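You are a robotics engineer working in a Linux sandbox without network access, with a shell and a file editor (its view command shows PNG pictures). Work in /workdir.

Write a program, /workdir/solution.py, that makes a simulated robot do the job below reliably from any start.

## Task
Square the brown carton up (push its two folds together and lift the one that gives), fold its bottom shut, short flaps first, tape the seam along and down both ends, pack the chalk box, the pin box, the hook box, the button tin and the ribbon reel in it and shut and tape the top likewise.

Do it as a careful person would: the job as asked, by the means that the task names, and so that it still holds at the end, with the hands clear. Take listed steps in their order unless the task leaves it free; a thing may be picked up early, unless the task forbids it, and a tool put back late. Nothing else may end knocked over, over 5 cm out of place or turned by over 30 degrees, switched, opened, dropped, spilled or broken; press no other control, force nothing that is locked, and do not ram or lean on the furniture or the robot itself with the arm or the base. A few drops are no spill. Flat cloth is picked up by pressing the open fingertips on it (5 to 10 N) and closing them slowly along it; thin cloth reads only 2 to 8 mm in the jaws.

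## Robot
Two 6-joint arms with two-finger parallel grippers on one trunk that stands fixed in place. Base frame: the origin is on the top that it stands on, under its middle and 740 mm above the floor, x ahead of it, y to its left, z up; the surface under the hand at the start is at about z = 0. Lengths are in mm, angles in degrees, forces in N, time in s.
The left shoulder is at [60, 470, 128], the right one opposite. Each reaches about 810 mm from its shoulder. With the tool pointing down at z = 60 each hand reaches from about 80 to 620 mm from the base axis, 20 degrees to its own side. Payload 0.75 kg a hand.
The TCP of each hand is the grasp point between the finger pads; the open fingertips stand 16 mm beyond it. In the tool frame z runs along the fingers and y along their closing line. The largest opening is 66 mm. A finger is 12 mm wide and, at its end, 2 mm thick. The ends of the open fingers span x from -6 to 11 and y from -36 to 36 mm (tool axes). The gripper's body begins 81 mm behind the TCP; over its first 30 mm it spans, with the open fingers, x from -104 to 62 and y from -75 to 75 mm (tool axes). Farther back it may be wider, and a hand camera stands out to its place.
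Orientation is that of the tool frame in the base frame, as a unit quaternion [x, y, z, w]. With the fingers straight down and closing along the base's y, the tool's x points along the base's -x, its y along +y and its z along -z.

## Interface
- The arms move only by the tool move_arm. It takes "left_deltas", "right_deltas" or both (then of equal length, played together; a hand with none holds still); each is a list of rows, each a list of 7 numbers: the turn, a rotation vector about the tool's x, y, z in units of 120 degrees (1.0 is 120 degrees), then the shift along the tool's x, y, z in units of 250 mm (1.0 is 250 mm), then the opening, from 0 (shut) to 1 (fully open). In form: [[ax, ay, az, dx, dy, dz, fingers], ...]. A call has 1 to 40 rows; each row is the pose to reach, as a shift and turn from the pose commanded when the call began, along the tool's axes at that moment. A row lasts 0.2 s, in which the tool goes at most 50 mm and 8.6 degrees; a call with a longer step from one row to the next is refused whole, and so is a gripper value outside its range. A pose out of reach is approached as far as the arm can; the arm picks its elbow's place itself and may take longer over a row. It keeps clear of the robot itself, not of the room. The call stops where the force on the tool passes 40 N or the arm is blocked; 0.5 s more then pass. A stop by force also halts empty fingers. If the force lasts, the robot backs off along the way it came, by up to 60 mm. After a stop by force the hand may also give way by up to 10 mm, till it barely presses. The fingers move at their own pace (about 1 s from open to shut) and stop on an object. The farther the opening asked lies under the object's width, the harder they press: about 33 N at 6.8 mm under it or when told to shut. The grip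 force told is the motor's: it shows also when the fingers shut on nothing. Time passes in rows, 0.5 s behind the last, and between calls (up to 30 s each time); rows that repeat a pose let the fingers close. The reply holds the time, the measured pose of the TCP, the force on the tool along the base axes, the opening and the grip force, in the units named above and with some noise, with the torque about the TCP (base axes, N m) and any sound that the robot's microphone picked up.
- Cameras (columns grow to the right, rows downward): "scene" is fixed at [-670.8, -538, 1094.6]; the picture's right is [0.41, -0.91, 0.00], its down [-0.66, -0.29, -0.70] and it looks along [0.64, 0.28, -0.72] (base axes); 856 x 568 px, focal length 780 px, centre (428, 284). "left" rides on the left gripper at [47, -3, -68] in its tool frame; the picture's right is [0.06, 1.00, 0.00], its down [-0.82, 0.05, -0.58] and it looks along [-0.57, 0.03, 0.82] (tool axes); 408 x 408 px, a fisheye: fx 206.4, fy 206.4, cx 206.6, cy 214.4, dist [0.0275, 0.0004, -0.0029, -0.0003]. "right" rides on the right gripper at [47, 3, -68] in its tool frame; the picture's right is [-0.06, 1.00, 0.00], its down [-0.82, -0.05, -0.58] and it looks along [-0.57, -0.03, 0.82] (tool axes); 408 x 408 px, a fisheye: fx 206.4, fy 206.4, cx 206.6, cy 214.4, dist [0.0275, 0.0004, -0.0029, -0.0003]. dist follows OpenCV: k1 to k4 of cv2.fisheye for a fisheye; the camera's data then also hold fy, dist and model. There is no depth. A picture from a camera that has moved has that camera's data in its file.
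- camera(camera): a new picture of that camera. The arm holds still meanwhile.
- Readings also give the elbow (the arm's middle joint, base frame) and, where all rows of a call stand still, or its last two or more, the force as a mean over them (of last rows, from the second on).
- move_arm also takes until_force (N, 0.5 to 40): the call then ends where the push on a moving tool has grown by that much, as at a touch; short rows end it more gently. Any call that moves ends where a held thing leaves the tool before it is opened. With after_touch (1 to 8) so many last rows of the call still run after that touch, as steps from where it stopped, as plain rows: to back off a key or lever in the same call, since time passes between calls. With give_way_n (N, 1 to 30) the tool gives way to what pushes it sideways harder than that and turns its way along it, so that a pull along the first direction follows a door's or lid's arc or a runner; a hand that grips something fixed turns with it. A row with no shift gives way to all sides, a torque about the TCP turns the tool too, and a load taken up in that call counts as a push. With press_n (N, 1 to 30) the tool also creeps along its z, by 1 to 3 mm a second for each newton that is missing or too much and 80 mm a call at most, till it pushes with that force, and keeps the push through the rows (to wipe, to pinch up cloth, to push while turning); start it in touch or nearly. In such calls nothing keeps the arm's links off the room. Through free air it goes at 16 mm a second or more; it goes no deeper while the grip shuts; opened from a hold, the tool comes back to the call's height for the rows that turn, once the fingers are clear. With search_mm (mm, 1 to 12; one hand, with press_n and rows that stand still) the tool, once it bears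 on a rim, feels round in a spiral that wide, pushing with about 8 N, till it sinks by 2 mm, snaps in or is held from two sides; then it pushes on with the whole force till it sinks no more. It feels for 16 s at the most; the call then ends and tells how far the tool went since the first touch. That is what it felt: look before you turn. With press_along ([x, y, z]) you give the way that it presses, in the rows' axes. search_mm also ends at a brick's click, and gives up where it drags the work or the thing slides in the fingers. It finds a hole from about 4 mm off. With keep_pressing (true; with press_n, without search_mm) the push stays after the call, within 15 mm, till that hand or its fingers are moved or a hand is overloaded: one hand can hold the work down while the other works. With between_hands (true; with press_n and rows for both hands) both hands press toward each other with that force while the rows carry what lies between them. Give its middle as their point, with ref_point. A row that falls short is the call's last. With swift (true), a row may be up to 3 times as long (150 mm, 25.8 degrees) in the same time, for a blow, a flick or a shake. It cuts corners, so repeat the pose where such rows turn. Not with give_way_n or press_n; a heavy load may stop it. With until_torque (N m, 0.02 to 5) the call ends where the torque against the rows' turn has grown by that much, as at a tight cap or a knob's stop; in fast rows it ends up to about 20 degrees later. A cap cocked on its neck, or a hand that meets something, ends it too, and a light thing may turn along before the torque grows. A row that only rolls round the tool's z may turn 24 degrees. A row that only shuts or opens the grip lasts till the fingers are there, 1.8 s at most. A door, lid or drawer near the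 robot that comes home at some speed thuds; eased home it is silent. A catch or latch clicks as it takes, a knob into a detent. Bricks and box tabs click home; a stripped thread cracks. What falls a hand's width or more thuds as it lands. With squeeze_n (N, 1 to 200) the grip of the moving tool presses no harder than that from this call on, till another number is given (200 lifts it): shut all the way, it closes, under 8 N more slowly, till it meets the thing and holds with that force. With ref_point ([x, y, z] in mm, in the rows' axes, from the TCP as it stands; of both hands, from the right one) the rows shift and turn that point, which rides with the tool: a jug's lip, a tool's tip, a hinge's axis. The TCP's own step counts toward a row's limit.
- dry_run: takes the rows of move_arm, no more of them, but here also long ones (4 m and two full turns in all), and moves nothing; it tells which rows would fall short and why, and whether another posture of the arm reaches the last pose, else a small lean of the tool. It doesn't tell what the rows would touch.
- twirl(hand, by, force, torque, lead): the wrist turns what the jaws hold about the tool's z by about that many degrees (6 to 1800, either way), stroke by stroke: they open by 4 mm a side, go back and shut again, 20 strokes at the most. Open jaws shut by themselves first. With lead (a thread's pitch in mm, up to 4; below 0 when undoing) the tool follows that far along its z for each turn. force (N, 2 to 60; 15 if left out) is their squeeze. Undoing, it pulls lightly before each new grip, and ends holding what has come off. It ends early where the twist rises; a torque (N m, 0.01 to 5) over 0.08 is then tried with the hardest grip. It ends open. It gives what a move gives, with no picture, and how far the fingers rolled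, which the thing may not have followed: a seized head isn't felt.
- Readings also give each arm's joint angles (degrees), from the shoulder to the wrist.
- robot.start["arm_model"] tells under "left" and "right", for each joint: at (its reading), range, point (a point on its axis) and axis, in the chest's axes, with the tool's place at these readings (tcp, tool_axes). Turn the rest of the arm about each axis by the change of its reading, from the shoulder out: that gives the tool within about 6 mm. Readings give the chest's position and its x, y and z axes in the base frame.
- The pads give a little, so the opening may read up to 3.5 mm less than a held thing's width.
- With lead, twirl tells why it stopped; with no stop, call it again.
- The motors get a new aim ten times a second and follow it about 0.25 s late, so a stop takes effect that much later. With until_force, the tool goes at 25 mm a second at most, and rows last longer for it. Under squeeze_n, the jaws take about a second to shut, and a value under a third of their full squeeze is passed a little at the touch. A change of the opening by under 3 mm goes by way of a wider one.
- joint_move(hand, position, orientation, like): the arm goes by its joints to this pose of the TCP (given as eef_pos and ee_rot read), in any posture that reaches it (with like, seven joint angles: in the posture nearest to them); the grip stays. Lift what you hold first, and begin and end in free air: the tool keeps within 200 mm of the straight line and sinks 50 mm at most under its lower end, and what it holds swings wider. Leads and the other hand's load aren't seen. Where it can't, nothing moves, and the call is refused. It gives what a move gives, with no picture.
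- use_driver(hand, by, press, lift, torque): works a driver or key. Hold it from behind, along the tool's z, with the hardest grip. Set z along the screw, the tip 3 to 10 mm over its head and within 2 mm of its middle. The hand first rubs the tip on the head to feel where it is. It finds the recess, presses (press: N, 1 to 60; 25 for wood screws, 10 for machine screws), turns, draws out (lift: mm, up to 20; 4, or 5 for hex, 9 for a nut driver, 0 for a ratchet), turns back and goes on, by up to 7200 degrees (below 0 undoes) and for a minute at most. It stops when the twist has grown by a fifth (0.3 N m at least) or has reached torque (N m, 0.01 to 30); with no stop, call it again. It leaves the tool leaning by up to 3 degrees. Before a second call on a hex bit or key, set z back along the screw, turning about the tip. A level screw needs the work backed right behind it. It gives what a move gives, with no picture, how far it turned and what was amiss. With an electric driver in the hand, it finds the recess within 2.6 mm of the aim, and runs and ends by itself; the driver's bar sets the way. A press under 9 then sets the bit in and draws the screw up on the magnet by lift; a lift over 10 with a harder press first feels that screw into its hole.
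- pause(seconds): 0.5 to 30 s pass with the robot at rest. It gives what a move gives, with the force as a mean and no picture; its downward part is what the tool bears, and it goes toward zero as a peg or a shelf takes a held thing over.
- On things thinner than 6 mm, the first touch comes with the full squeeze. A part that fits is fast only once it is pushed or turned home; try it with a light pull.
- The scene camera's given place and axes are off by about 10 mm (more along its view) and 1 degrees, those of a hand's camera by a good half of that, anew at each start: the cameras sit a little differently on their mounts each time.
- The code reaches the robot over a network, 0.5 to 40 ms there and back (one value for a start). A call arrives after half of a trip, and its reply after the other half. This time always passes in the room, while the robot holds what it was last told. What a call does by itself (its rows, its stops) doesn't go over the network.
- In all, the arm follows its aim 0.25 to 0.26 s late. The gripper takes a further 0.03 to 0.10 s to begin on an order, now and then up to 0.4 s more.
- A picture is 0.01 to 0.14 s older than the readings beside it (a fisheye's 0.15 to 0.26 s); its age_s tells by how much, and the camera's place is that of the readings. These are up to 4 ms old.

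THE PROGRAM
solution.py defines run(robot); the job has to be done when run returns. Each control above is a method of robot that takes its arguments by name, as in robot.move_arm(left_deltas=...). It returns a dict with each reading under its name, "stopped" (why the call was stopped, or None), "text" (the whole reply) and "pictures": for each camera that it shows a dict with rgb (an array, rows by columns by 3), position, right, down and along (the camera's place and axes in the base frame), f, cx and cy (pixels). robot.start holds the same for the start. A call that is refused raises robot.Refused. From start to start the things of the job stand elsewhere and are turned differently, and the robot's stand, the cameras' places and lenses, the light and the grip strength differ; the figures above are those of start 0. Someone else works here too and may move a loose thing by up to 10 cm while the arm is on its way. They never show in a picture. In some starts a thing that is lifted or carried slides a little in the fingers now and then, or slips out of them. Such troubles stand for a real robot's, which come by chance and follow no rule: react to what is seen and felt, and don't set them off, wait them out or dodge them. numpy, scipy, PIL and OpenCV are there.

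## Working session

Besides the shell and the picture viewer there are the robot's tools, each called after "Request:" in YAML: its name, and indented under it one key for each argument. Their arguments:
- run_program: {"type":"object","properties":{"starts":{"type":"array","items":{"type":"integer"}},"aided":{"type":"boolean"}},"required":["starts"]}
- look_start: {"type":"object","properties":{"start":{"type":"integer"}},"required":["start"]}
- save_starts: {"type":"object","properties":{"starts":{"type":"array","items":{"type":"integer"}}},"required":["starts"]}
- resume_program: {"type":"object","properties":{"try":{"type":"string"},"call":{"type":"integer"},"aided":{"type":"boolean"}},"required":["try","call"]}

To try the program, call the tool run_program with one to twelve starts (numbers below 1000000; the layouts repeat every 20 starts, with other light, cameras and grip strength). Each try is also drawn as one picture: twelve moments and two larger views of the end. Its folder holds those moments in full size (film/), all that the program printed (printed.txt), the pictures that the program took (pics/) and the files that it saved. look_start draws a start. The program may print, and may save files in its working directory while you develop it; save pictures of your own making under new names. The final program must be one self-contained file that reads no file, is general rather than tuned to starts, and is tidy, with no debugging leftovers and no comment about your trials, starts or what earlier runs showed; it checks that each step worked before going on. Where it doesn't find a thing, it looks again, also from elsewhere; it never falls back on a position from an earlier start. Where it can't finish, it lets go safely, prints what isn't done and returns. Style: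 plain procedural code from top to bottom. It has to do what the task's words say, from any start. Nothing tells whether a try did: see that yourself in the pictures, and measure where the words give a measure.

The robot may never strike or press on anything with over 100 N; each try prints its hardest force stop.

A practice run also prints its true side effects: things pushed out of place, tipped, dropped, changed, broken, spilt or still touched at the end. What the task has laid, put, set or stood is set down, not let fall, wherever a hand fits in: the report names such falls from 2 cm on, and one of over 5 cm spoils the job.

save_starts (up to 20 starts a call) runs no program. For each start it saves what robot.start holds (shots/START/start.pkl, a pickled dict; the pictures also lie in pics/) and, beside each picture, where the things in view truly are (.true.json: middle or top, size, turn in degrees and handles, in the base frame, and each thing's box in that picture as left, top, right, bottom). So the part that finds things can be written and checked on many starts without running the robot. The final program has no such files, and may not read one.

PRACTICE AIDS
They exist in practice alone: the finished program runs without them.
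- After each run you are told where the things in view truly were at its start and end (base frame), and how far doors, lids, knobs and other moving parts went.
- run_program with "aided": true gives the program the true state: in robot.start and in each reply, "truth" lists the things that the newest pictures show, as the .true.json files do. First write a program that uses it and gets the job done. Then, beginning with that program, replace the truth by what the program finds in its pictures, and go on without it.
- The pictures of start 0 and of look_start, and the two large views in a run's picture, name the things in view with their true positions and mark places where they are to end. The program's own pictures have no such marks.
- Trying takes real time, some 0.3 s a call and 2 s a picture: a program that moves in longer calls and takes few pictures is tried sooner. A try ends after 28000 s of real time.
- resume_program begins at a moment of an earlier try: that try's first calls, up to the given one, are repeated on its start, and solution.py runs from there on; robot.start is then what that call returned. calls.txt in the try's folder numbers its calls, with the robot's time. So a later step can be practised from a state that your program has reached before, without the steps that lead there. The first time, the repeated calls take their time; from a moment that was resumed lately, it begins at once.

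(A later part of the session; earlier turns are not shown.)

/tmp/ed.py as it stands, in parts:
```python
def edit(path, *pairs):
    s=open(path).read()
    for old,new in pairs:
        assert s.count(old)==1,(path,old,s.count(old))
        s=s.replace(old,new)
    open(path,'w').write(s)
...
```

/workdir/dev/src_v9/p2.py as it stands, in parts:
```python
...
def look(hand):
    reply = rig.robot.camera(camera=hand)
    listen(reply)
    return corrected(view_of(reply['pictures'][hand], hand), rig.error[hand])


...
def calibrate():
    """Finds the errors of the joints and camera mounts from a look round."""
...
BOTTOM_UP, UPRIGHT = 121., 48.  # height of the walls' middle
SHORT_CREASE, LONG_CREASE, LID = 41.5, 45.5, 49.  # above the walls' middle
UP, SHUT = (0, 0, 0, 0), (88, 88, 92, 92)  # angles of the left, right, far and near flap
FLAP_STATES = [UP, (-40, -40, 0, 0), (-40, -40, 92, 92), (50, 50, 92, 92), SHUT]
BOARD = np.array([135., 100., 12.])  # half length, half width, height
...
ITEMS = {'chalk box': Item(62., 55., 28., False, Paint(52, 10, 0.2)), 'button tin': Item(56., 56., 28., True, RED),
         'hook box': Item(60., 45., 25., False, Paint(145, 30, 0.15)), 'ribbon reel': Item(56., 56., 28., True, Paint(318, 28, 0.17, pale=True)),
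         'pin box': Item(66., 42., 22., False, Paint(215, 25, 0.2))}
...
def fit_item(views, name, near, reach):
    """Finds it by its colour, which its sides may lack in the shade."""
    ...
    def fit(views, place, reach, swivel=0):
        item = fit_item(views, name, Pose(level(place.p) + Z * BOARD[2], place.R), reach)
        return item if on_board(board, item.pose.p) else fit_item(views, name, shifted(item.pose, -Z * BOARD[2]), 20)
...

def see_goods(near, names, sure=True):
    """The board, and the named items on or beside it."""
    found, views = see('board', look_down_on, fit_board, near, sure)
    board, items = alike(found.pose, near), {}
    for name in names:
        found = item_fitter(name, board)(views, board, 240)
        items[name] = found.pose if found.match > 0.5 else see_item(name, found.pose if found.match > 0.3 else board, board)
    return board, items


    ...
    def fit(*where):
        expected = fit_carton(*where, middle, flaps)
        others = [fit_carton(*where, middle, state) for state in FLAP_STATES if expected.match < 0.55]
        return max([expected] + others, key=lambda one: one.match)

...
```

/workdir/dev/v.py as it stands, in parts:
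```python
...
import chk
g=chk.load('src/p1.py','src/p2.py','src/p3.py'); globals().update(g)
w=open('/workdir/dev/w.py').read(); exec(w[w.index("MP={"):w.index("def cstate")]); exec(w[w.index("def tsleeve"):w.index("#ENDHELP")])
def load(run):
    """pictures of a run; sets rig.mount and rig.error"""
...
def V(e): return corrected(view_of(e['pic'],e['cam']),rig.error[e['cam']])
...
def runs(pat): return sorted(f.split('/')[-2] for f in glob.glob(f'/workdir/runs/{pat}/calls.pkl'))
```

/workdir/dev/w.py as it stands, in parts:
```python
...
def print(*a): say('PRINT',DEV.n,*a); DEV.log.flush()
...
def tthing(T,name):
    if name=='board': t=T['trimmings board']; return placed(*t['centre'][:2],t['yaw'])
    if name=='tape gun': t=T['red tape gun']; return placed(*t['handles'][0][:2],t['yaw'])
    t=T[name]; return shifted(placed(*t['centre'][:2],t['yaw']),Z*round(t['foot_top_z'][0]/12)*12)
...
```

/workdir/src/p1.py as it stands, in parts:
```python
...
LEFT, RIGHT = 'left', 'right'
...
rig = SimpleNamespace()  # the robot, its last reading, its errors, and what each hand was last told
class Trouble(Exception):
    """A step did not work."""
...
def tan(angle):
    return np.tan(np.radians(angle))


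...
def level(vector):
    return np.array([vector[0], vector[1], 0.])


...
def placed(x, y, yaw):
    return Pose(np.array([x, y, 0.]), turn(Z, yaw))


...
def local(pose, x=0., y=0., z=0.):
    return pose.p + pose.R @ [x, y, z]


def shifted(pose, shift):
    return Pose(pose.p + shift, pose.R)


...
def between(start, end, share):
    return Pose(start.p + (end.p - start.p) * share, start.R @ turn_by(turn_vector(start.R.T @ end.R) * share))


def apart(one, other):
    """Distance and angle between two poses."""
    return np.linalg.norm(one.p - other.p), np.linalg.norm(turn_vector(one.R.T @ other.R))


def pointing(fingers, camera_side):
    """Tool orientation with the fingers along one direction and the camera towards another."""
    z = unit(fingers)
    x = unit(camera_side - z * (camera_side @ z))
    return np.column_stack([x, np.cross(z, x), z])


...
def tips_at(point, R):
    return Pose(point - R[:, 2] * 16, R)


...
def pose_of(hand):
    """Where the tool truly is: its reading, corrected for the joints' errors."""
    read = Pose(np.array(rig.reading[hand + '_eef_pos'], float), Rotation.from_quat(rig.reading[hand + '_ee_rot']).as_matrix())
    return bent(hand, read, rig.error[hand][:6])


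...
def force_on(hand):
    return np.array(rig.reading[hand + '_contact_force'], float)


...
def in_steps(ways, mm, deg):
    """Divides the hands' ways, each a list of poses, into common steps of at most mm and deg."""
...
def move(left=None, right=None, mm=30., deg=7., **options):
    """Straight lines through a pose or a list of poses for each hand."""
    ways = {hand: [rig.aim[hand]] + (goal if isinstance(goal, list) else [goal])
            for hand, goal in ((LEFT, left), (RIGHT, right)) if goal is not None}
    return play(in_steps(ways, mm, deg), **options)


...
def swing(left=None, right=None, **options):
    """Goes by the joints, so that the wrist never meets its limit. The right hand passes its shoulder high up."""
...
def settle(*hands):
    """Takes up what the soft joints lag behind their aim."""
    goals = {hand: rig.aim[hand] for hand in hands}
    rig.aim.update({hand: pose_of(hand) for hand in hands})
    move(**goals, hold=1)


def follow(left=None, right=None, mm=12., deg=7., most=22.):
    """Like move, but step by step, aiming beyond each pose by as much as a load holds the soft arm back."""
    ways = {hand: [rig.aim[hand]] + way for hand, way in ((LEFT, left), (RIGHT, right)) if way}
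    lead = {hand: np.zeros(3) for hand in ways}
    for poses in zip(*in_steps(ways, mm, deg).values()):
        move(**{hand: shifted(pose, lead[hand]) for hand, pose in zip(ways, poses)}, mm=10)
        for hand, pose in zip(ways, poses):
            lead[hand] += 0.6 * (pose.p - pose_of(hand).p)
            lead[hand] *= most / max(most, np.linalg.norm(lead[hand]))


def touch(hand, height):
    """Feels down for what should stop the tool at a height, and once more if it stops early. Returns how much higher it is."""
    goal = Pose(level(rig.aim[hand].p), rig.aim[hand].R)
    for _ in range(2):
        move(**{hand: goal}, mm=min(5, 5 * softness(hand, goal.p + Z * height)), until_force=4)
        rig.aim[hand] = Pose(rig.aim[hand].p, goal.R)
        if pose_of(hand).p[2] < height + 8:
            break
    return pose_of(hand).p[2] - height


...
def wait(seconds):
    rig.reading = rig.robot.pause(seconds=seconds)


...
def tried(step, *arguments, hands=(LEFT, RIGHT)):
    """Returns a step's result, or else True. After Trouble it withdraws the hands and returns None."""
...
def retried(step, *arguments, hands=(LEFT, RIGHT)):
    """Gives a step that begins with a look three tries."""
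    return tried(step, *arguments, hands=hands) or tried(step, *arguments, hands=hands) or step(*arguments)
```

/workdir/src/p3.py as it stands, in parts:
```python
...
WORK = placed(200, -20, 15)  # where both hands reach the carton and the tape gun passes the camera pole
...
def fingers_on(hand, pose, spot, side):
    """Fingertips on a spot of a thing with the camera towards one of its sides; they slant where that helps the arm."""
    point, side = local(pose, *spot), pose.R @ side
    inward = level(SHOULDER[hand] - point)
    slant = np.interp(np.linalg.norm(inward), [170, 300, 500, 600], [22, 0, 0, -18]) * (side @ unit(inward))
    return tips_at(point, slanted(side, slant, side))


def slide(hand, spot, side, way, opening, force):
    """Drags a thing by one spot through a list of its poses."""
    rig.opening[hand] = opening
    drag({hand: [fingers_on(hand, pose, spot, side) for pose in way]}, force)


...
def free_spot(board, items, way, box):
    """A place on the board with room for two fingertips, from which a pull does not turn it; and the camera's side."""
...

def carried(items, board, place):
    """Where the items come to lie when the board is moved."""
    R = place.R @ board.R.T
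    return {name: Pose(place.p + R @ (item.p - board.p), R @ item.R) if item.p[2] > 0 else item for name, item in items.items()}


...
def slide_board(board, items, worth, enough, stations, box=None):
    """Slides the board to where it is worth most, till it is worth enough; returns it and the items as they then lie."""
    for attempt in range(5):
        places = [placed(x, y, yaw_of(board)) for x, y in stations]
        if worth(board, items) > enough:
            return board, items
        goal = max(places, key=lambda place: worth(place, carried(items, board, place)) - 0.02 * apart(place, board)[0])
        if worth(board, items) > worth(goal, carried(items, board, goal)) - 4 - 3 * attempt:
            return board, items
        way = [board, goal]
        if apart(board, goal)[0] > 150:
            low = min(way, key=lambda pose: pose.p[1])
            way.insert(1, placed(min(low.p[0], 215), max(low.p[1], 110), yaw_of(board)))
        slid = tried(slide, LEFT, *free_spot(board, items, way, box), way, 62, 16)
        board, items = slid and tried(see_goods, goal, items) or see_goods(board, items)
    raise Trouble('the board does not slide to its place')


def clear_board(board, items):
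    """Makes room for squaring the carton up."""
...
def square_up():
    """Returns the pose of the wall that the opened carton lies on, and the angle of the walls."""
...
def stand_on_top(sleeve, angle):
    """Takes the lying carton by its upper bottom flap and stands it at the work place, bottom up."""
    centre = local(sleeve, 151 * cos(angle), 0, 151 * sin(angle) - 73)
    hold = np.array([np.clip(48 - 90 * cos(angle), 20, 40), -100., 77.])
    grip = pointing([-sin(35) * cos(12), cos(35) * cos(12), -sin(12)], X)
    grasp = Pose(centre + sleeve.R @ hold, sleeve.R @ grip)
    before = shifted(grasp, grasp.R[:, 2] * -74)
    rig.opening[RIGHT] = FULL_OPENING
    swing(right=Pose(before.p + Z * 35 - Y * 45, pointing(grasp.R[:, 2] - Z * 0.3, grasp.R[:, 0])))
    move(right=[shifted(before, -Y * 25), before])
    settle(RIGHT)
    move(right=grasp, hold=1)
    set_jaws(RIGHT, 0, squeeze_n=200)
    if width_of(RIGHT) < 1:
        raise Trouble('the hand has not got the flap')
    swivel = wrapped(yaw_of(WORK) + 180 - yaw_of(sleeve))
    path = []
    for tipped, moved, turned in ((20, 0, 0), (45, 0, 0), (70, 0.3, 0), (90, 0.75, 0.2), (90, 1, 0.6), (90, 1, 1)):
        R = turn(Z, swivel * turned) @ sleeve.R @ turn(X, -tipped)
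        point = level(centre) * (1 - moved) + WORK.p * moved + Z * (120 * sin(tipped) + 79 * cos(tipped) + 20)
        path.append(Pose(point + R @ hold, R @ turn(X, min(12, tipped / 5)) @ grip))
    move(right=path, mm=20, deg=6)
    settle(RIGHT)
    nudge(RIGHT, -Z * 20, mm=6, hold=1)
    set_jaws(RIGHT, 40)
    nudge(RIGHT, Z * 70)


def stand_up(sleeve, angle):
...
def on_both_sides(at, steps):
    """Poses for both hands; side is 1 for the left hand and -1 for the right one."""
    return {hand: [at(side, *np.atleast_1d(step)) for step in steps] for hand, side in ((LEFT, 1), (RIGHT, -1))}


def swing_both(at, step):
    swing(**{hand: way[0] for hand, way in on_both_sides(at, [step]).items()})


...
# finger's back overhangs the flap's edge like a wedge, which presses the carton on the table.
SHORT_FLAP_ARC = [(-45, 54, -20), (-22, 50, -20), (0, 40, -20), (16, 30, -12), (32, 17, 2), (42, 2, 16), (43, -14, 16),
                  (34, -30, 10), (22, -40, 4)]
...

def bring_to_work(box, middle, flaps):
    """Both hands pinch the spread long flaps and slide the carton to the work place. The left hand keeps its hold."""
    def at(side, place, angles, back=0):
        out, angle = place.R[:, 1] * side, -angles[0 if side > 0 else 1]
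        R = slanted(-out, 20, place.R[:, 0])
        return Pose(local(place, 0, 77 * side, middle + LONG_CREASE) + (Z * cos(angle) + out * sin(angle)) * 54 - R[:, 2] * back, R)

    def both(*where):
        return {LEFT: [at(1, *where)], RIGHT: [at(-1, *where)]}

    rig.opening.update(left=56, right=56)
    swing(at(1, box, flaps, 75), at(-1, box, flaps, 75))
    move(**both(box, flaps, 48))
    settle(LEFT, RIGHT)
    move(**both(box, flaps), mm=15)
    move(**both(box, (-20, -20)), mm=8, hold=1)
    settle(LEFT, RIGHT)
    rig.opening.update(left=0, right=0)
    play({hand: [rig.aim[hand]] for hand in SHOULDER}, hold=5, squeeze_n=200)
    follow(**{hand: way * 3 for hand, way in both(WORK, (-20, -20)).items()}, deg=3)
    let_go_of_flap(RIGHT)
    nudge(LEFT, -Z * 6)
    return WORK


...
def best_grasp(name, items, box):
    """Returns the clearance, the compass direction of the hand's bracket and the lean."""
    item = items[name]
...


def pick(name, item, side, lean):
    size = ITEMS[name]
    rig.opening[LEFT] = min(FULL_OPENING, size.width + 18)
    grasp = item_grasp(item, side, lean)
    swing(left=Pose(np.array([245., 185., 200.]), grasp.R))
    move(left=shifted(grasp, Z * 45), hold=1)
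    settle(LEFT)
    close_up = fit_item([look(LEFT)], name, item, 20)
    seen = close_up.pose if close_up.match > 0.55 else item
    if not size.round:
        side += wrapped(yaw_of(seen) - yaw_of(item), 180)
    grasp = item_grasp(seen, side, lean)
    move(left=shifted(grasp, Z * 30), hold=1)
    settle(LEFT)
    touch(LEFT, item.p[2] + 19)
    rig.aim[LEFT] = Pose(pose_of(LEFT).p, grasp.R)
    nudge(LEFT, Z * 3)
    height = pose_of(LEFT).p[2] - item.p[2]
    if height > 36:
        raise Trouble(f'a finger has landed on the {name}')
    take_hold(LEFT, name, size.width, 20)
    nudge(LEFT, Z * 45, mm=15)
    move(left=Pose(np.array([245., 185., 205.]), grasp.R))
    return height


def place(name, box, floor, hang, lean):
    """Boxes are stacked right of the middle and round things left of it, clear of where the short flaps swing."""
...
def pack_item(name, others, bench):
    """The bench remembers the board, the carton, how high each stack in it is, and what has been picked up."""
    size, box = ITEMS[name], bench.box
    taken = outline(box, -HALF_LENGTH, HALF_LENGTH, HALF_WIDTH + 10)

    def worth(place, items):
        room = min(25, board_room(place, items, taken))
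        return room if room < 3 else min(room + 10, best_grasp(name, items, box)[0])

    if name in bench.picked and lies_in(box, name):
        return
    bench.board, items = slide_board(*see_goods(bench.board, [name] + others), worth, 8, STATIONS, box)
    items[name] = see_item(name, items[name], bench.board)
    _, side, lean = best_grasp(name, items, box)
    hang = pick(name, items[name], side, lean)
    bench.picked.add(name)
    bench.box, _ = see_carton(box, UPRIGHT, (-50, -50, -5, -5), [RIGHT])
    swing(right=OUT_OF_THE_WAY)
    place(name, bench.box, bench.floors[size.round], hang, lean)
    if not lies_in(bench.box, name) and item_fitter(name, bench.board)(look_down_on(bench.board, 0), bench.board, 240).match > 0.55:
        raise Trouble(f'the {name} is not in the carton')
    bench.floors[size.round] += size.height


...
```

```bash
cd /workdir; export OMP_NUM_THREADS=1; python3 - <<'E'
import sys; sys.path.insert(0,'dev')
from ed import *
edit('src/p1.py',(between('src/p1.py','def follow(','def touch('),'''def follow(left, right, deg=7.):
    """Both hands go step by step, aiming beyond each pose by as much as a load holds the soft arm back.

    Each waits for the other if that lags. Tells whether they have come through without being caught."""
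    lead = np.zeros((2, 3))
    for poses in zip(*in_steps({LEFT: [rig.aim[LEFT]] + left, RIGHT: [rig.aim[RIGHT]] + right}, 12, deg).values()):
        for _ in range(3):
            move(*map(shifted, poses, lead), mm=10)
            if max(np.linalg.norm(force_on(hand)) for hand in (LEFT, RIGHT)) > 20:
                return False
            lag = np.array([pose.p - pose_of(hand).p for hand, pose in zip((LEFT, RIGHT), poses)])
            lead += 0.6 * lag
            lead /= np.maximum(1, np.linalg.norm(lead, axis=1, keepdims=True) / 22)
            if np.ptp(np.linalg.norm(lag, axis=1)) < 5:
                break
    return True


'''))
edit('src/p3.py',(between('src/p3.py','SHORT_FLAP_ARC = ','def bring_to_work'),'''SHORT_FLAP_ARC = [(-45, 54, -20), (-22, 50, -20), (0, 43, -20), (20, 39, -11), (38, 30, 1), (48, 14, 10), (50, 0, 16),
                  (45, -14, 16), (34, -30, 10), (22, -40, 4)]


def fold_short_flaps(box, middle):
    """Both at once, and far down into the carton, so that they spring back level.

    The fingers drift outwards against the skew that their lean gives the walls, and farther if a flap catches on a wall."""
    def at(side, inwards, height, slant):
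        out, own = box.R[:, 0] * side, box.R[:, 1] * side
        return tips_at(local(box, (110 - inwards) * side, (0.12 * inwards + aside) * side, middle + SHORT_CREASE + height),
                       pointing(-Z - out * tan(slant) - own * tan(19), own))

    aside = -5
    rig.opening.update(left=0, right=0)
    swing_both(at, (-40, 115, -20))
    move(**on_both_sides(at, SHORT_FLAP_ARC[:1]))
    settle(LEFT, RIGHT)
    for first in (1, 4, 4):
        if follow(**on_both_sides(at, SHORT_FLAP_ARC[first:])):
            break
        move(**on_both_sides(at, SHORT_FLAP_ARC[5:6]), mm=12)
        aside += 7
    wait(14)
    move(**on_both_sides(at, [(34, -25, 10), (44, 0, 14), (44, 40, 14), (30, 115, 0)]), mm=12)


'''),
('''        slid = tried(slide, LEFT,''','''        rig.opening[LEFT] = 62
        swing(left=shifted(fingers_on(LEFT, board, *free_spot(board, items, way, box)), Z * 80), hold=2)
        items = checked(items)
        slid = tried(slide, LEFT,'''),
('''def pick(name, item, side, lean):
    size = ITEMS[name]
''','''def pick(name, items, box):
    """Returns how high the hand then is over the item's underside, and its lean."""
    size, item = ITEMS[name], items[name]
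    _, side, lean = best_grasp(name, items, box)
'''),
('''    close_up = fit_item([look(LEFT)], name, item, 20)
    seen = close_up.pose if close_up.match > 0.55 else item
''','''    view = look(LEFT)
    if any(apart(now, items[other])[0] > 15 for other, now in seen_again(view, items).items()):
        raise Trouble('something has been moved')
    seen = seen_again(view, {name: item}, 20)[name]
'''),
('''    return height


def place''','''    return height, lean


def place'''),
('''    _, side, lean = best_grasp(name, items, box)
    hang = pick(name, items[name], side, lean)
''','''    hang, lean = pick(name, items, box)
'''))
edit('src/p3.py',('''        items = checked(items)
''','''        items = {name: now if apart(now, items[name])[0] > 15 else items[name] for name, now in seen_again(look(LEFT), items).items()}
'''))
edit('src/p2.py',('FLAP_STATES = [UP, (-40, -40, 0, 0), ','FLAP_STATES = [UP, (-40, -40, 0, 0), (-40, -40, 45, 45), '),
('''def see_goods(''','''def seen_again(view, items, reach=100):
    """The items where one more picture clearly shows them, else where they were."""
    fits = {name: fit_item([view], name, item, reach) for name, item in items.items()}
    return {name: fit.pose if fit.match > 0.55 else items[name] for name, fit in fits.items()}


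def see_goods('''))
E
cat > dev/sa.py <<'E'
"""seen_again on the close-ups of pick: false 'moved' alarms"""
import sys; sys.path.insert(0,'dev')
from v import *
n=bad=0
for run in runs(sys.argv[1]):
    E=load(run); T={}
    for e in E:
        T.update(e['truth'])
        if e['label'].split('/')[-1].startswith('pick'):
            view=V(e); out=[]
            first=list(ITEMS).index([k for k in ITEMS if k.startswith(e['label'].split(':')[-1])][0])
            for name in list(ITEMS)[first:]:
                P=tthing(T,name); t=time.time(); f=fit_item([view],name,P,100); d=apart(f.pose,P)[0]; n+=1
                if f.match>0.55 and d>13: bad+=1; print(run,e['n'],e['label'],name,f'd {d:.0f} m {f.match:.2f} dist {np.linalg.norm(level(view.p-P.p)):.0f}')
                out.append(f'{f.match:.2f}/{d:.0f}')
            if len(sys.argv)>2: print(run,e['n'],out,f'{time.time()-t:.2f}')
print(n,bad)
E
python3 dev/sa.py '072_start160' v; (python3 dev/sa.py '072*' > /tmp/a.txt &  python3 dev/sa.py '070*' > /tmp/b.txt; wait); cat /tmp/a.txt /tmp/b.txt
```

```text
072_start160 439 ['0.71/6', '0.40/16', '0.35/132', '0.51/6', '0.51/6'] 0.17
072_start160 488 ['0.58/7', '0.34/8', '0.68/6', '0.35/16'] 0.18
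072_start160 522 ['0.85/6', '0.59/8', '0.73/6'] 0.17
072_start160 556 ['0.56/8', '0.33/26'] 0.16
072_start160 590 ['0.88/7'] 0.17
15 0
165 0
140 0
```

```bash
cd /workdir; export OMP_NUM_THREADS=1; python3 - <<'E'
import sys; sys.path.insert(0,'dev')
from ed import *
edit('src/p2.py',(between('src/p2.py','def seen_again','def see_goods'),'''def moved(view, items):
    """Those of the items that a picture clearly shows elsewhere, with their new poses."""
    fits = {name: fit_item([view], name, item, 100) for name, item in items.items()}
    return {name: fit.pose for name, fit in fits.items() if fit.match > 0.55 and apart(fit.pose, items[name])[0] > 15}


'''))
edit('src/p3.py',(between('src/p3.py','        rig.opening[LEFT] = 62\n','        board, items = slid and'),'''        slid = tried(slide_between_items, board, items, way, box)
'''),
('def carried(','''def slide_between_items(board, items, way, box):
    """Has a last look at the items from just above, before the fingers go down on the board."""
    rig.opening[LEFT] = 62
    swing(left=shifted(fingers_on(LEFT, board, *free_spot(board, items, way, box)), Z * 80), hold=2)
    items = {**items, **moved(look(LEFT), items)}
    slide(LEFT, *free_spot(board, items, way, box), way, 62, 16)


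def carried('''),
(between('src/p3.py','    if any(apart(now','    if not size.round:\n        side +='),'''    if moved(view, items):
        raise Trouble('an item has been moved')
    close_up = fit_item([view], name, item, 20)
    seen = close_up.pose if close_up.match > 0.55 else item
'''),
('for tipped, moved, turned in','for tipped, share, turned in'),('level(centre) * (1 - moved) + WORK.p * moved','level(centre) * (1 - share) + WORK.p * share'))
E
cat dev/c1.py | head -30; python3 dev/c1.py 7 53 2>&1 | tail -8 | cut -c1-200
cat > dev/t.py <<'E'
def trial():
    calibrate()
    home, items = see_goods(placed(240, 100, 0), ITEMS, sure=False)
    board = clear_board(home, items)
    stand_up(*square_up())
    retried(shut_flaps, BOTTOM_UP, UP)
E
dev/mk.sh dev/t.py
```

```text
import sys; sys.path.insert(0,'/workdir/dev')
import chk,numpy as np,inspect
from lay import truth,R2
def setup(s,DROOP=38,**over):
    g=chk.load('src/p1.py','src/p2.py','src/p3.py'); g.update(over); f=chk.Fake(); f.force={'left':[0,0,14],'right':[0,0,12]}; g['connect'](f); Pose=g['Pose']; placed=g['placed']; Z=g['Z']
    f.dry_run=lambda **k:{'text':''}
    T=truth(s); W=type('W',(),{})()
    if 'trimmings board' in T: b=T['trimmings board']; W.board=placed(*b['centre'][:2],b['yaw'])
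    else:
        yaw=T['chalk box']['yaw']; P=np.array([T[n]['centre'][:2] for n in g['ITEMS']])@R2(yaw); W.board=placed(*(R2(yaw)@((P.max(0)+P.min(0))/2)),yaw)
    W.rel={n:Pose(W.board.R.T@(np.array(T[n]['centre'][:2]+[12])-W.board.p),W.board.R.T@g['turn'](Z,T[n]['yaw'])) for n in g['ITEMS']}
    t=T['brown carton inside']; W.sleeve=placed(*(np.array(t['top'][:2])+R2(t['yaw'])@[0,40]),t['yaw']); W.angle=2
    t=T.get('red tape gun',dict(handles=[[60,-680]],yaw=0)); W.gun=placed(*t['handles'][0][:2],t['yaw'])
    Fit=g['Fit']; g['look']=lambda h:None; g['arm_errors']=lambda v:(g['rig'].error,np.ones(2000,bool))
    g['fit_board']=lambda *a:Fit(W.board,[],1)
    g['fit_item']=lambda v,n,near,reach:Fit(Pose(W.board.p+W.board.R@W.rel[n].p,W.board.R@W.rel[n].R),[],1) if reach>20 else Fit(near,[],1)
    g['fit_sleeve']=lambda v,near,r,s,angles:Fit(near,[89],1) if angles[0]>50 else Fit(W.sleeve,[2],1)
    g['fit_carton']=lambda v,near,r,s,m,fl,*a:Fit(near,np.r_[0,fl],1); g['fit_gun']=lambda *a:Fit(W.gun,[],1); g['flap_angle']=lambda v,fit,m,k:fit.values[k+1]
    def wrap(name,after=None,before=None):
        fn=g[name]
        def w(*a,**k):
            old=f.label; f.label=name+(':'+a[0] if name in('pick','place') else '')+('^' if getattr(W,'top',0) and 'p' != name[0] else '')
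            if before: before(*a)
            r=fn(*a,**k); f.label=old
            if after: after(*a)
            return r
        g[name]=w
    def dragged(hand,spot,side,way,*_):
        if hand=='left': W.board=way[-1]; W.slides=getattr(W,'slides',0)+1
        elif spot[2]>30: W.gun=way[-1]
bring_to_work^ 
fold_long_flaps^ leaf 10 r#459[243, -220, 89]
hold_long_flaps^ pole 10 l#475[123, -38, 95]
see_gun^ 
take_gun^ q6 9 r#487[51, -656, 299]
tape_seam^ pole 9 l#490[123, -38, 90]; hh 17 l#508[115, -9, 125]
slide_carton^ hh 18 l#550[181, 52, 70]
574 1142.0 4
built
```

```bash
cd /workdir; export OMP_NUM_THREADS=1; python3 dev/c1.py 7 2>&1 | grep -i short | cut -c1-200
```

```text
fold_short_flaps hh 19 l#125[292, 6, 218]
fold_short_flaps^ pole 44 r#424[54, -53, 158]; hh 19 l#429[292, 6, 145]
```

Request:
run_program:
  starts: [165,168,160,169,163,162,133,127,132,142,119,125]
  aided: true

```text
start 165: the program ran to its end; ended at 402 s after 247 calls; force stops 0; side effects: pk goods was pushed out of place; carton back bottom is still touched; carton front bottom is still touched; picture: runs/074_start165/film.png
truly, at the start (base frame, mm): chalk box middle [364.0, -40.0, 26.0], turned 179.0 degrees; brown carton inside top [83.0, -274.0, 79.0], turned -66.0 degrees; pin box middle [180.0, 50.0, 23.0], turned -174.0 degrees; hook box middle [280.0, 54.0, 25.0], turned -178.0 degrees; button tin middle [178.0, -48.0, 26.0], turned -178.0 degrees; ribbon reel middle [270.0, -46.0, 26.0], turned 172.0 degrees; carton leaflet middle [475.0, -335.0, 133.0], turned -94.0 degrees; brown carton back top flap middle [257.0, -361.0, 11.0], turned to 0.0 degrees (shut 90.0, open 0.0); purple shorts middle [465.0, 284.0, 22.0]; brown carton back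 wall middle [180.0, -395.0, 11.0], turned to 178.0 degrees (shut 90.0, open 0.0); brown carton back bottom flap middle [104.0, -429.0, 11.0], turned to 0.0 degrees (shut 90.0, open 0.0); brown carton front top flap middle [196.0, -224.0, 2.0], turned to 0.0 degrees (shut 90.0, open 0.0); red tape gun middle [170.0, -683.0, 29.0], turned -18.0 degrees; brown carton left top flap middle [178.0, -194.0, 8.0], turned to 0.0 degrees (shut 90.0, open 0.0); brown carton left wall middle [105.0, -226.0, 8.0], turned to 2.0 degrees (shut 90.0, open 0.0); orange t-shirt middle [643.0, -694.0, 29.0]
truly, at the end (base frame, mm): brown carton middle [181.0, 53.0, 121.0], turned -165.0 degrees; chalk box middle [210.0, 203.0, 26.0], turned 168.0 degrees; brown carton inside top [201.0, -21.0, 161.0], turned -165.0 degrees; pin box middle [46.0, 328.0, 23.0], turned 175.0 degrees; hook box middle [145.0, 314.0, 25.0], turned 172.0 degrees; button tin middle [26.0, 231.0, 26.0], turned 172.0 degrees; ribbon reel middle [116.0, 215.0, 26.0], turned 162.0 degrees; brown carton right bottom flap middle [130.0, -39.0, 162.0], turned to 91.9 degrees (shut 90.0, open 0.0); brown carton right wall middle [93.0, -49.0, 121.0], turned to 90.6 degrees (shut 90.0, open 0.0); brown carton front bottom flap middle [191.0, 16.0, 167.0], turned to 90.4 degrees (shut 90.0, open 0.0); brown carton back bottom flap middle [212.0, -58.0, 168.0], turned to 89.1 degrees (shut 90.0, open 0.0); brown carton back wall middle [222.0, -95.0, 121.0], turned to 89.4 degrees (shut 90.0, open 0.0); brown carton right top flap middle [93.0, -49.0, 41.0], turned to 0.0 degrees (shut 90.0, open 0.0); brown carton left bottom flap middle [273.0, -3.0, 162.0], turned to 91.7 degrees (shut 90.0, open 0.0); brown carton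 front top flap middle [181.0, 54.0, 38.0], turned to -1.6 degrees (shut 90.0, open 0.0); brown carton back top flap middle [221.0, -93.0, 38.0], turned to 3.4 degrees (shut 90.0, open 0.0)
truly, parts that move: brown carton back top flap turns from 90 (shut) to 0 (open) degrees: 0 at the start, -0.1 to 3.4 on the way, 3.4 at the end; brown carton back wall turns from 90 (shut) to 0 (open) degrees: 178 at the start, 45 to 178 on the way, 89.4 at the end; brown carton back bottom flap turns from 90 (shut) to 0 (open) degrees: 0 at the start, -70.8 to 90.4 on the way, 89.1 at the end; brown carton front top flap turns from 90 (shut) to 0 (open) degrees: 0 at the start, -1.6 to 1.8 on the way, -1.6 at the end; brown carton left top flap turns from 90 (shut) to 0 (open) degrees: 0 at the start, 0 to 0 on the way, 0 at the end; brown carton left wall turns from 90 (shut) to 0 (open) degrees: 2 at the start, 2 to 135 on the way, 90.6 at the end; brown carton left bottom flap turns from 90 (shut) to 0 (open) degrees: 0 at the start, 0 to 147.4 on the way, 91.7 at the end; brown carton front bottom flap turns from 90 (shut) to 0 (open) degrees: 0 at the start, -67.2 to 90.4 on the way, 90.4 at the end

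start 168: the program ran to its end; ended at 379 s after 233 calls; force stops 0; side effects: pk goods was pushed out of place; carton back bottom is still touched; carton front bottom is still touched; picture: runs/074_start168/film.png
truly, at the start (base frame, mm): brown carton middle [122.0, -228.0, 2.0], turned -78.0 degrees; chalk box middle [219.0, 229.0, 26.0], turned -90.0 degrees; brown carton inside top [83.0, -236.0, 79.0], turned -78.0 degrees; pin box middle [134.0, 42.0, 23.0], turned -83.0 degrees; hook box middle [127.0, 142.0, 25.0], turned -87.0 degrees; button tin middle [232.0, 43.0, 26.0], turned -86.0 degrees; ribbon reel middle [228.0, 135.0, 26.0], turned -96.0 degrees; carton leaflet middle [477.0, -279.0, 133.0], turned -109.0 degrees; brown carton back top flap middle [234.0, -358.0, 11.0], turned to 0.0 degrees (shut 90.0, open 0.0); trimmings board middle [178.0, 134.0, 6.0], turned -86.0 degrees; brown carton back wall middle [152.0, -375.0, 11.0], turned to 178.0 degrees (shut 90.0, open 0.0); brown carton front top flap middle [204.0, -211.0, 2.0], turned to 0.0 degrees (shut 90.0, open 0.0); brown carton left top flap middle [193.0, -177.0, 8.0], turned to 0.0 degrees (shut 90.0, open 0.0); brown carton left wall middle [114.0, -194.0, 8.0], turned to 2.0 degrees (shut 90.0, open 0.0); brown carton back bottom flap middle [70.0, -392.0, 11.0], turned to 0.0 degrees (shut 90.0, open 0.0); red tape gun middle [144.0, -619.0, 29.0], turned 8.0 degrees
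truly, at the end (base frame, mm): brown carton middle [178.0, 52.0, 121.0], turned -166.0 degrees; chalk box middle [200.0, 390.0, 26.0], turned -90.0 degrees; brown carton inside top [197.0, -22.0, 161.0], turned -166.0 degrees; pin box middle [113.0, 206.0, 23.0], turned -83.0 degrees; hook box middle [107.0, 304.0, 25.0], turned -87.0 degrees; button tin middle [212.0, 205.0, 26.0], turned -86.0 degrees; ribbon reel middle [208.0, 296.0, 26.0], turned -96.0 degrees; brown carton right bottom flap middle [126.0, -39.0, 162.0], turned to 92.0 degrees (shut 90.0, open 0.0); brown carton right wall middle [90.0, -49.0, 121.0], turned to 91.2 degrees (shut 90.0, open 0.0); brown carton front bottom flap middle [187.0, 15.0, 167.0], turned to 90.4 degrees (shut 90.0, open 0.0); brown carton back bottom flap middle [209.0, -59.0, 168.0], turned to 89.3 degrees (shut 90.0, open 0.0); brown carton back wall middle [218.0, -96.0, 121.0], turned to 88.8 degrees (shut 90.0, open 0.0); brown carton right top flap middle [90.0, -49.0, 41.0], turned to 0.1 degrees (shut 90.0, open 0.0); brown carton left bottom flap middle [270.0, -5.0, 162.0], turned to 91.4 degrees (shut 90.0, open 0.0); brown carton front top flap middle [178.0, 53.0, 38.0], turned to -0.6 degrees (shut 90.0, open 0.0); brown carton back top flap middle [218.0, -94.0, 38.0], turned to 3.1 degrees (shut 90.0, open 0.0)
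truly, parts that move: brown carton back top flap turns from 90 (shut) to 0 (open) degrees: 0 at the start, 0 to 3.1 on the way, 3.1 at the end; brown carton back wall turns from 90 (shut) to 0 (open) degrees: 178 at the start, 45 to 178 on the way, 88.8 at the end; brown carton front top flap turns from 90 (shut) to 0 (open) degrees: 0 at the start, -1.6 to 4 on the way, -0.6 at the end; brown carton left top flap turns from 90 (shut) to 0 (open) degrees: 0 at the start, 0 to 0 on the way, 0 at the end; brown carton left wall turns from 90 (shut) to 0 (open) degrees: 2 at the start, 2 to 135 on the way, 91.2 at the end; brown carton back bottom flap turns from 90 (shut) to 0 (open) degrees: 0 at the start, -59.6 to 90.4 on the way, 89.3 at the end; brown carton left bottom flap turns from 90 (shut) to 0 (open) degrees: 0 at the start, 0 to 150 on the way, 91.4 at the end; brown carton front bottom flap turns from 90 (shut) to 0 (open) degrees: 0 at the start, -65.8 to 90.4 on the way, 90.4 at the end

start 160: the program ran to its end; ended at 456 s after 282 calls; force stops 0; side effects: pk goods was pushed out of place; carton back bottom is still touched; carton front bottom is still touched; picture: runs/074_start160/film.png
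truly, at the start (base frame, mm): chalk box middle [176.0, -107.0, 26.0], turned 96.0 degrees; brown carton inside top [117.0, -301.0, 79.0], turned -89.0 degrees; pin box middle [241.0, 87.0, 23.0], turned 104.0 degrees; hook box middle [258.0, -11.0, 25.0], turned 100.0 degrees; button tin middle [143.0, 76.0, 26.0], turned 100.0 degrees; ribbon reel middle [157.0, -15.0, 26.0], turned 90.0 degrees; brown carton back top flap middle [244.0, -448.0, 11.0], turned to 0.0 degrees (shut 90.0, open 0.0); carton leaflet middle [502.0, -362.0, 133.0], turned -103.0 degrees; brown carton back wall middle [160.0, -450.0, 11.0], turned to 178.0 degrees (shut 90.0, open 0.0); purple shorts middle [465.0, 284.0, 22.0]; red tape gun middle [179.0, -627.0, 29.0], turned 2.0 degrees; brown carton front top flap middle [240.0, -298.0, 2.0], turned to 0.0 degrees (shut 90.0, open 0.0); brown carton left top flap middle [236.0, -263.0, 8.0], turned to 0.0 degrees (shut 90.0, open 0.0); brown carton back bottom flap middle [76.0, -452.0, 11.0], turned to 0.0 degrees (shut 90.0, open 0.0); brown carton left wall middle [156.0, -265.0, 8.0], turned to 2.0 degrees (shut 90.0, open 0.0); brown carton front bottom flap middle [73.0, -302.0, 2.0], turned to 0.0 degrees (shut 90.0, open 0.0)
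truly, at the end (base frame, mm): brown carton middle [180.0, 55.0, 121.0], turned -165.0 degrees; chalk box middle [163.0, 182.0, 26.0], turned 97.0 degrees; brown carton inside top [200.0, -19.0, 161.0], turned -165.0 degrees; pin box middle [226.0, 378.0, 23.0], turned 104.0 degrees; hook box middle [245.0, 279.0, 25.0], turned 100.0 degrees; button tin middle [136.0, 357.0, 26.0], turned 97.0 degrees; ribbon reel middle [144.0, 274.0, 26.0], turned 90.0 degrees; brown carton right bottom flap middle [131.0, -36.0, 163.0], turned to 90.4 degrees (shut 90.0, open 0.0); brown carton right wall middle [95.0, -48.0, 121.0], turned to 91.7 degrees (shut 90.0, open 0.0); brown carton front bottom flap middle [190.0, 18.0, 167.0], turned to 90.4 degrees (shut 90.0, open 0.0); brown carton back bottom flap middle [215.0, -55.0, 168.0], turned to 89.2 degrees (shut 90.0, open 0.0); brown carton back wall middle [225.0, -92.0, 121.0], turned to 88.3 degrees (shut 90.0, open 0.0); brown carton right top flap middle [95.0, -48.0, 41.0], turned to 0.0 degrees (shut 90.0, open 0.0); brown carton left bottom flap middle [274.0, 0.0, 163.0], turned to 90.5 degrees (shut 90.0, open 0.0); brown carton front top flap middle [180.0, 56.0, 38.0], turned to -0.8 degrees (shut 90.0, open 0.0); brown carton back top flap middle [225.0, -89.0, 38.0], turned to 3.4 degrees (shut 90.0, open 0.0)
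truly, parts that move: brown carton back top flap turns from 90 (shut) to 0 (open) degrees: 0 at the start, 0 to 3.4 on the way, 3.4 at the end; brown carton back wall turns from 90 (shut) to 0 (open) degrees: 178 at the start, 45 to 178 on the way, 88.3 at the end; brown carton front top flap turns from 90 (shut) to 0 (open) degrees: 0 at the start, -1.4 to 2.5 on the way, -0.8 at the end; brown carton left top flap turns from 90 (shut) to 0 (open) degrees: 0 at the start, 0 to 0 on the way, 0 at the end; brown carton back bottom flap turns from 90 (shut) to 0 (open) degrees: 0 at the start, -58.4 to 90.3 on the way, 89.2 at the end; brown carton left wall turns from 90 (shut) to 0 (open) degrees: 2 at the start, 2 to 135 on the way, 91.7 at the end; brown carton front bottom flap turns from 90 (shut) to 0 (open) degrees: 0 at the start, -70.1 to 90.4 on the way, 90.4 at the end; brown carton left bottom flap turns from 90 (shut) to 0 (open) degrees: 0 at the start, 0 to 146.2 on the way, 90.5 at the end

start 169: the program ran to its end; ended at 428 s after 274 calls; force stops 0; side effects: pk goods was pushed out of place; carton back bottom is still touched; carton front bottom is still touched; picture: runs/074_start169/film.png
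truly, at the start (base frame, mm): brown carton middle [139.0, -283.0, 2.0], turned -84.0 degrees; chalk box middle [246.0, 290.0, 26.0], turned -115.0 degrees; brown carton inside top [99.0, -287.0, 79.0], turned -84.0 degrees; pin box middle [89.0, 158.0, 23.0], turned -108.0 degrees; hook box middle [126.0, 252.0, 25.0], turned -112.0 degrees; button tin middle [178.0, 117.0, 26.0], turned -111.0 degrees; ribbon reel middle [214.0, 202.0, 26.0], turned -121.0 degrees; carton leaflet middle [420.0, -295.0, 133.0], turned -90.0 degrees; green t-shirt middle [583.0, 54.0, 29.0]; trimmings board middle [168.0, 222.0, 6.0], turned -111.0 degrees; brown carton left top flap middle [215.0, -241.0, 8.0], turned to 0.0 degrees (shut 90.0, open 0.0); brown carton front top flap middle [222.0, -275.0, 2.0], turned to 0.0 degrees (shut 90.0, open 0.0); purple shorts middle [414.0, 334.0, 22.0]; brown carton left wall middle [135.0, -248.0, 8.0], turned to 2.0 degrees (shut 90.0, open 0.0); brown carton back top flap middle [237.0, -424.0, 11.0], turned to 0.0 degrees (shut 90.0, open 0.0); brown carton left bottom flap middle [56.0, -256.0, 8.0], turned to 0.0 degrees (shut 90.0, open 0.0)
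truly, at the end (base frame, mm): brown carton middle [183.0, 53.0, 121.0], turned -166.0 degrees; chalk box middle [239.0, 364.0, 26.0], turned -113.0 degrees; brown carton inside top [202.0, -22.0, 161.0], turned -166.0 degrees; pin box middle [87.0, 227.0, 23.0], turned -106.0 degrees; hook box middle [120.0, 321.0, 25.0], turned -110.0 degrees; button tin middle [177.0, 189.0, 26.0], turned -110.0 degrees; ribbon reel middle [210.0, 275.0, 26.0], turned -120.0 degrees; brown carton right bottom flap middle [131.0, -39.0, 161.0], turned to 93.5 degrees (shut 90.0, open 0.0); brown carton right wall middle [94.0, -49.0, 121.0], turned to 90.3 degrees (shut 90.0, open 0.0); brown carton front bottom flap middle [193.0, 16.0, 167.0], turned to 90.5 degrees (shut 90.0, open 0.0); brown carton back bottom flap middle [213.0, -59.0, 167.0], turned to 89.5 degrees (shut 90.0, open 0.0); brown carton back wall middle [222.0, -96.0, 121.0], turned to 89.7 degrees (shut 90.0, open 0.0); brown carton right top flap middle [94.0, -49.0, 41.0], turned to 0.0 degrees (shut 90.0, open 0.0); brown carton left bottom flap middle [274.0, -4.0, 161.0], turned to 93.1 degrees (shut 90.0, open 0.0); brown carton back top flap middle [222.0, -94.0, 38.0], turned to 2.6 degrees (shut 90.0, open 0.0); brown carton front top flap middle [183.0, 53.0, 38.0], turned to -0.6 degrees (shut 90.0, open 0.0)
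truly, parts that move: brown carton left top flap turns from 90 (shut) to 0 (open) degrees: 0 at the start, -1 to 0 on the way, -0.8 at the end; brown carton front top flap turns from 90 (shut) to 0 (open) degrees: 0 at the start, -0.6 to 2.1 on the way, -0.6 at the end; brown carton left wall turns from 90 (shut) to 0 (open) degrees: 2 at the start, 2 to 135 on the way, 87.4 at the end; brown carton back top flap turns from 90 (shut) to 0 (open) degrees: 0 at the start, 0 to 2.6 on the way, 2.6 at the end; brown carton left bottom flap turns from 90 (shut) to 0 (open) degrees: 0 at the start, 0 to 148.2 on the way, 93.1 at the end; brown carton back wall turns from 90 (shut) to 0 (open) degrees: 178 at the start, 45 to 178 on the way, 89.7 at the end; brown carton front bottom flap turns from 90 (shut) to 0 (open) degrees: 0 at the start, -66.3 to 90.5 on the way, 90.5 at the end; brown carton back bottom flap turns from 90 (shut) to 0 (open) degrees: 0 at the start, -69.7 to 90.5 on the way, 89.5 at the end

start 163: the program ran to its end; ended at 398 s after 251 calls; force stops 0; side effects: pk goods was pushed out of place; carton back bottom is still touched; carton front bottom is still touched; picture: runs/074_start163/film.png
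truly, at the start (base frame, mm): chalk box middle [256.0, 81.0, 26.0], turned -102.0 degrees; brown carton inside top [78.0, -288.0, 79.0], turned -83.0 degrees; pin box middle [133.0, -83.0, 23.0], turned -95.0 degrees; hook box middle [148.0, 16.0, 25.0], turned -99.0 degrees; button tin middle [229.0, -103.0, 26.0], turned -98.0 degrees; ribbon reel middle [245.0, -12.0, 26.0], turned -108.0 degrees; carton leaflet middle [456.0, -359.0, 133.0], turned -93.0 degrees; brown carton back top flap middle [219.0, -422.0, 11.0], turned to 0.0 degrees (shut 90.0, open 0.0); brown carton front top flap middle [201.0, -273.0, 2.0], turned to 0.0 degrees (shut 90.0, open 0.0); brown carton left top flap middle [193.0, -238.0, 8.0], turned to 0.0 degrees (shut 90.0, open 0.0); purple shorts middle [464.0, 284.0, 22.0]; brown carton back wall middle [135.0, -432.0, 11.0], turned to 178.0 degrees (shut 90.0, open 0.0); brown carton left wall middle [113.0, -248.0, 8.0], turned to 2.0 degrees (shut 90.0, open 0.0); brown carton back bottom flap middle [52.0, -442.0, 11.0], turned to 0.0 degrees (shut 90.0, open 0.0); brown carton front bottom flap middle [34.0, -293.0, 2.0], turned to 0.0 degrees (shut 90.0, open 0.0); brown carton left bottom flap middle [34.0, -258.0, 8.0], turned to 0.0 degrees (shut 90.0, open 0.0)
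truly, at the end (base frame, mm): brown carton middle [184.0, 53.0, 121.0], turned -165.0 degrees; chalk box middle [237.0, 378.0, 26.0], turned -102.0 degrees; brown carton inside top [203.0, -22.0, 161.0], turned -165.0 degrees; pin box middle [114.0, 213.0, 23.0], turned -95.0 degrees; hook box middle [128.0, 312.0, 25.0], turned -99.0 degrees; button tin middle [210.0, 193.0, 26.0], turned -98.0 degrees; ribbon reel middle [225.0, 284.0, 26.0], turned -108.0 degrees; brown carton right bottom flap middle [135.0, -38.0, 163.0], turned to 90.2 degrees (shut 90.0, open 0.0); brown carton right wall middle [98.0, -50.0, 121.0], turned to 92.3 degrees (shut 90.0, open 0.0); brown carton front bottom flap middle [193.0, 16.0, 167.0], turned to 90.4 degrees (shut 90.0, open 0.0); brown carton back bottom flap middle [219.0, -57.0, 168.0], turned to 88.9 degrees (shut 90.0, open 0.0); brown carton back wall middle [229.0, -94.0, 121.0], turned to 87.7 degrees (shut 90.0, open 0.0); brown carton right top flap middle [98.0, -50.0, 41.0], turned to -0.0 degrees (shut 90.0, open 0.0); brown carton left bottom flap middle [278.0, -3.0, 163.0], turned to 90.4 degrees (shut 90.0, open 0.0); brown carton front top flap middle [183.0, 54.0, 38.0], turned to -2.1 degrees (shut 90.0, open 0.0); brown carton back top flap middle [229.0, -92.0, 38.0], turned to 2.9 degrees (shut 90.0, open 0.0)
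truly, parts that move: brown carton back top flap turns from 90 (shut) to 0 (open) degrees: 0 at the start, -0.9 to 2.9 on the way, 2.9 at the end; brown carton front top flap turns from 90 (shut) to 0 (open) degrees: 0 at the start, -2.1 to 2.3 on the way, -2.1 at the end; brown carton left top flap turns from 90 (shut) to 0 (open) degrees: 0 at the start, 0 to 0 on the way, 0 at the end; brown carton back wall turns from 90 (shut) to 0 (open) degrees: 178 at the start, 45 to 178 on the way, 87.7 at the end; brown carton left wall turns from 90 (shut) to 0 (open) degrees: 2 at the start, 2 to 135 on the way, 92.4 at the end; brown carton back bottom flap turns from 90 (shut) to 0 (open) degrees: 0 at the start, -60.1 to 90.3 on the way, 88.9 at the end; brown carton front bottom flap turns from 90 (shut) to 0 (open) degrees: 0 at the start, -68.5 to 90.4 on the way, 90.4 at the end; brown carton left bottom flap turns from 90 (shut) to 0 (open) degrees: 0 at the start, 0 to 147.5 on the way, 90.4 at the end

start 162: the program ran to its end; ended at 389 s after 240 calls; force stops 0; side effects: pk goods was pushed out of place; carton back bottom is still touched; carton front bottom is still touched; picture: runs/074_start162/film.png
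truly, at the start (base frame, mm): brown carton middle [123.0, -286.0, 2.0], turned -107.0 degrees; chalk box middle [293.0, 206.0, 26.0], turned -94.0 degrees; brown carton inside top [85.0, -275.0, 79.0], turned -107.0 degrees; pin box middle [195.0, 26.0, 23.0], turned -87.0 degrees; hook box middle [195.0, 126.0, 25.0], turned -91.0 degrees; button tin middle [293.0, 20.0, 26.0], turned -90.0 degrees; ribbon reel middle [295.0, 112.0, 26.0], turned -100.0 degrees; carton leaflet middle [460.0, -324.0, 133.0], turned -90.0 degrees; trimmings board middle [245.0, 114.0, 6.0], turned -90.0 degrees; brown carton left top flap middle [210.0, -276.0, 8.0], turned to 0.0 degrees (shut 90.0, open 0.0); brown carton front top flap middle [203.0, -311.0, 2.0], turned to 0.0 degrees (shut 90.0, open 0.0); brown carton left wall middle [134.0, -253.0, 8.0], turned to 2.0 degrees (shut 90.0, open 0.0); brown carton back top flap middle [159.0, -454.0, 11.0], turned to 0.0 degrees (shut 90.0, open 0.0); brown carton back wall middle [79.0, -430.0, 11.0], turned to 178.0 degrees (shut 90.0, open 0.0); brown carton left bottom flap middle [57.0, -229.0, 8.0], turned to 0.0 degrees (shut 90.0, open 0.0); purple shorts middle [465.0, 284.0, 22.0]
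truly, at the end (base frame, mm): brown carton middle [181.0, 55.0, 121.0], turned -164.0 degrees; chalk box middle [231.0, 373.0, 26.0], turned -95.0 degrees; brown carton inside top [202.0, -19.0, 161.0], turned -164.0 degrees; pin box middle [130.0, 194.0, 23.0], turned -87.0 degrees; hook box middle [132.0, 294.0, 25.0], turned -91.0 degrees; button tin middle [228.0, 187.0, 26.0], turned -91.0 degrees; ribbon reel middle [231.0, 279.0, 26.0], turned -101.0 degrees; brown carton right bottom flap middle [133.0, -37.0, 163.0], turned to 90.0 degrees (shut 90.0, open 0.0); brown carton right wall middle [97.0, -49.0, 121.0], turned to 92.4 degrees (shut 90.0, open 0.0); brown carton front bottom flap middle [191.0, 18.0, 167.0], turned to 90.3 degrees (shut 90.0, open 0.0); brown carton back bottom flap middle [218.0, -54.0, 168.0], turned to 88.9 degrees (shut 90.0, open 0.0); brown carton back wall middle [229.0, -91.0, 121.0], turned to 87.6 degrees (shut 90.0, open 0.0); brown carton right top flap middle [97.0, -49.0, 41.0], turned to -0.0 degrees (shut 90.0, open 0.0); brown carton left bottom flap middle [276.0, 0.0, 163.0], turned to 90.2 degrees (shut 90.0, open 0.0); brown carton front top flap middle [181.0, 55.0, 38.0], turned to -0.3 degrees (shut 90.0, open 0.0); brown carton back top flap middle [228.0, -91.0, 38.0], turned to 1.1 degrees (shut 90.0, open 0.0)
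truly, parts that move: brown carton left top flap turns from 90 (shut) to 0 (open) degrees: 0 at the start, 0 to 0 on the way, -0 at the end; brown carton front top flap turns from 90 (shut) to 0 (open) degrees: 0 at the start, -0.9 to 4.7 on the way, -0.3 at the end; brown carton left wall turns from 90 (shut) to 0 (open) degrees: 2 at the start, 2 to 135 on the way, 92.4 at the end; brown carton back top flap turns from 90 (shut) to 0 (open) degrees: 0 at the start, -2.2 to 2.4 on the way, 1.1 at the end; brown carton back wall turns from 90 (shut) to 0 (open) degrees: 178 at the start, 45 to 178 on the way, 87.6 at the end; brown carton left bottom flap turns from 90 (shut) to 0 (open) degrees: 0 at the start, 0 to 147.1 on the way, 90.2 at the end; brown carton front bottom flap turns from 90 (shut) to 0 (open) degrees: 0 at the start, -69.7 to 90.3 on the way, 90.3 at the end; brown carton back bottom flap turns from 90 (shut) to 0 (open) degrees: 0 at the start, -55.2 to 90.3 on the way, 88.9 at the end

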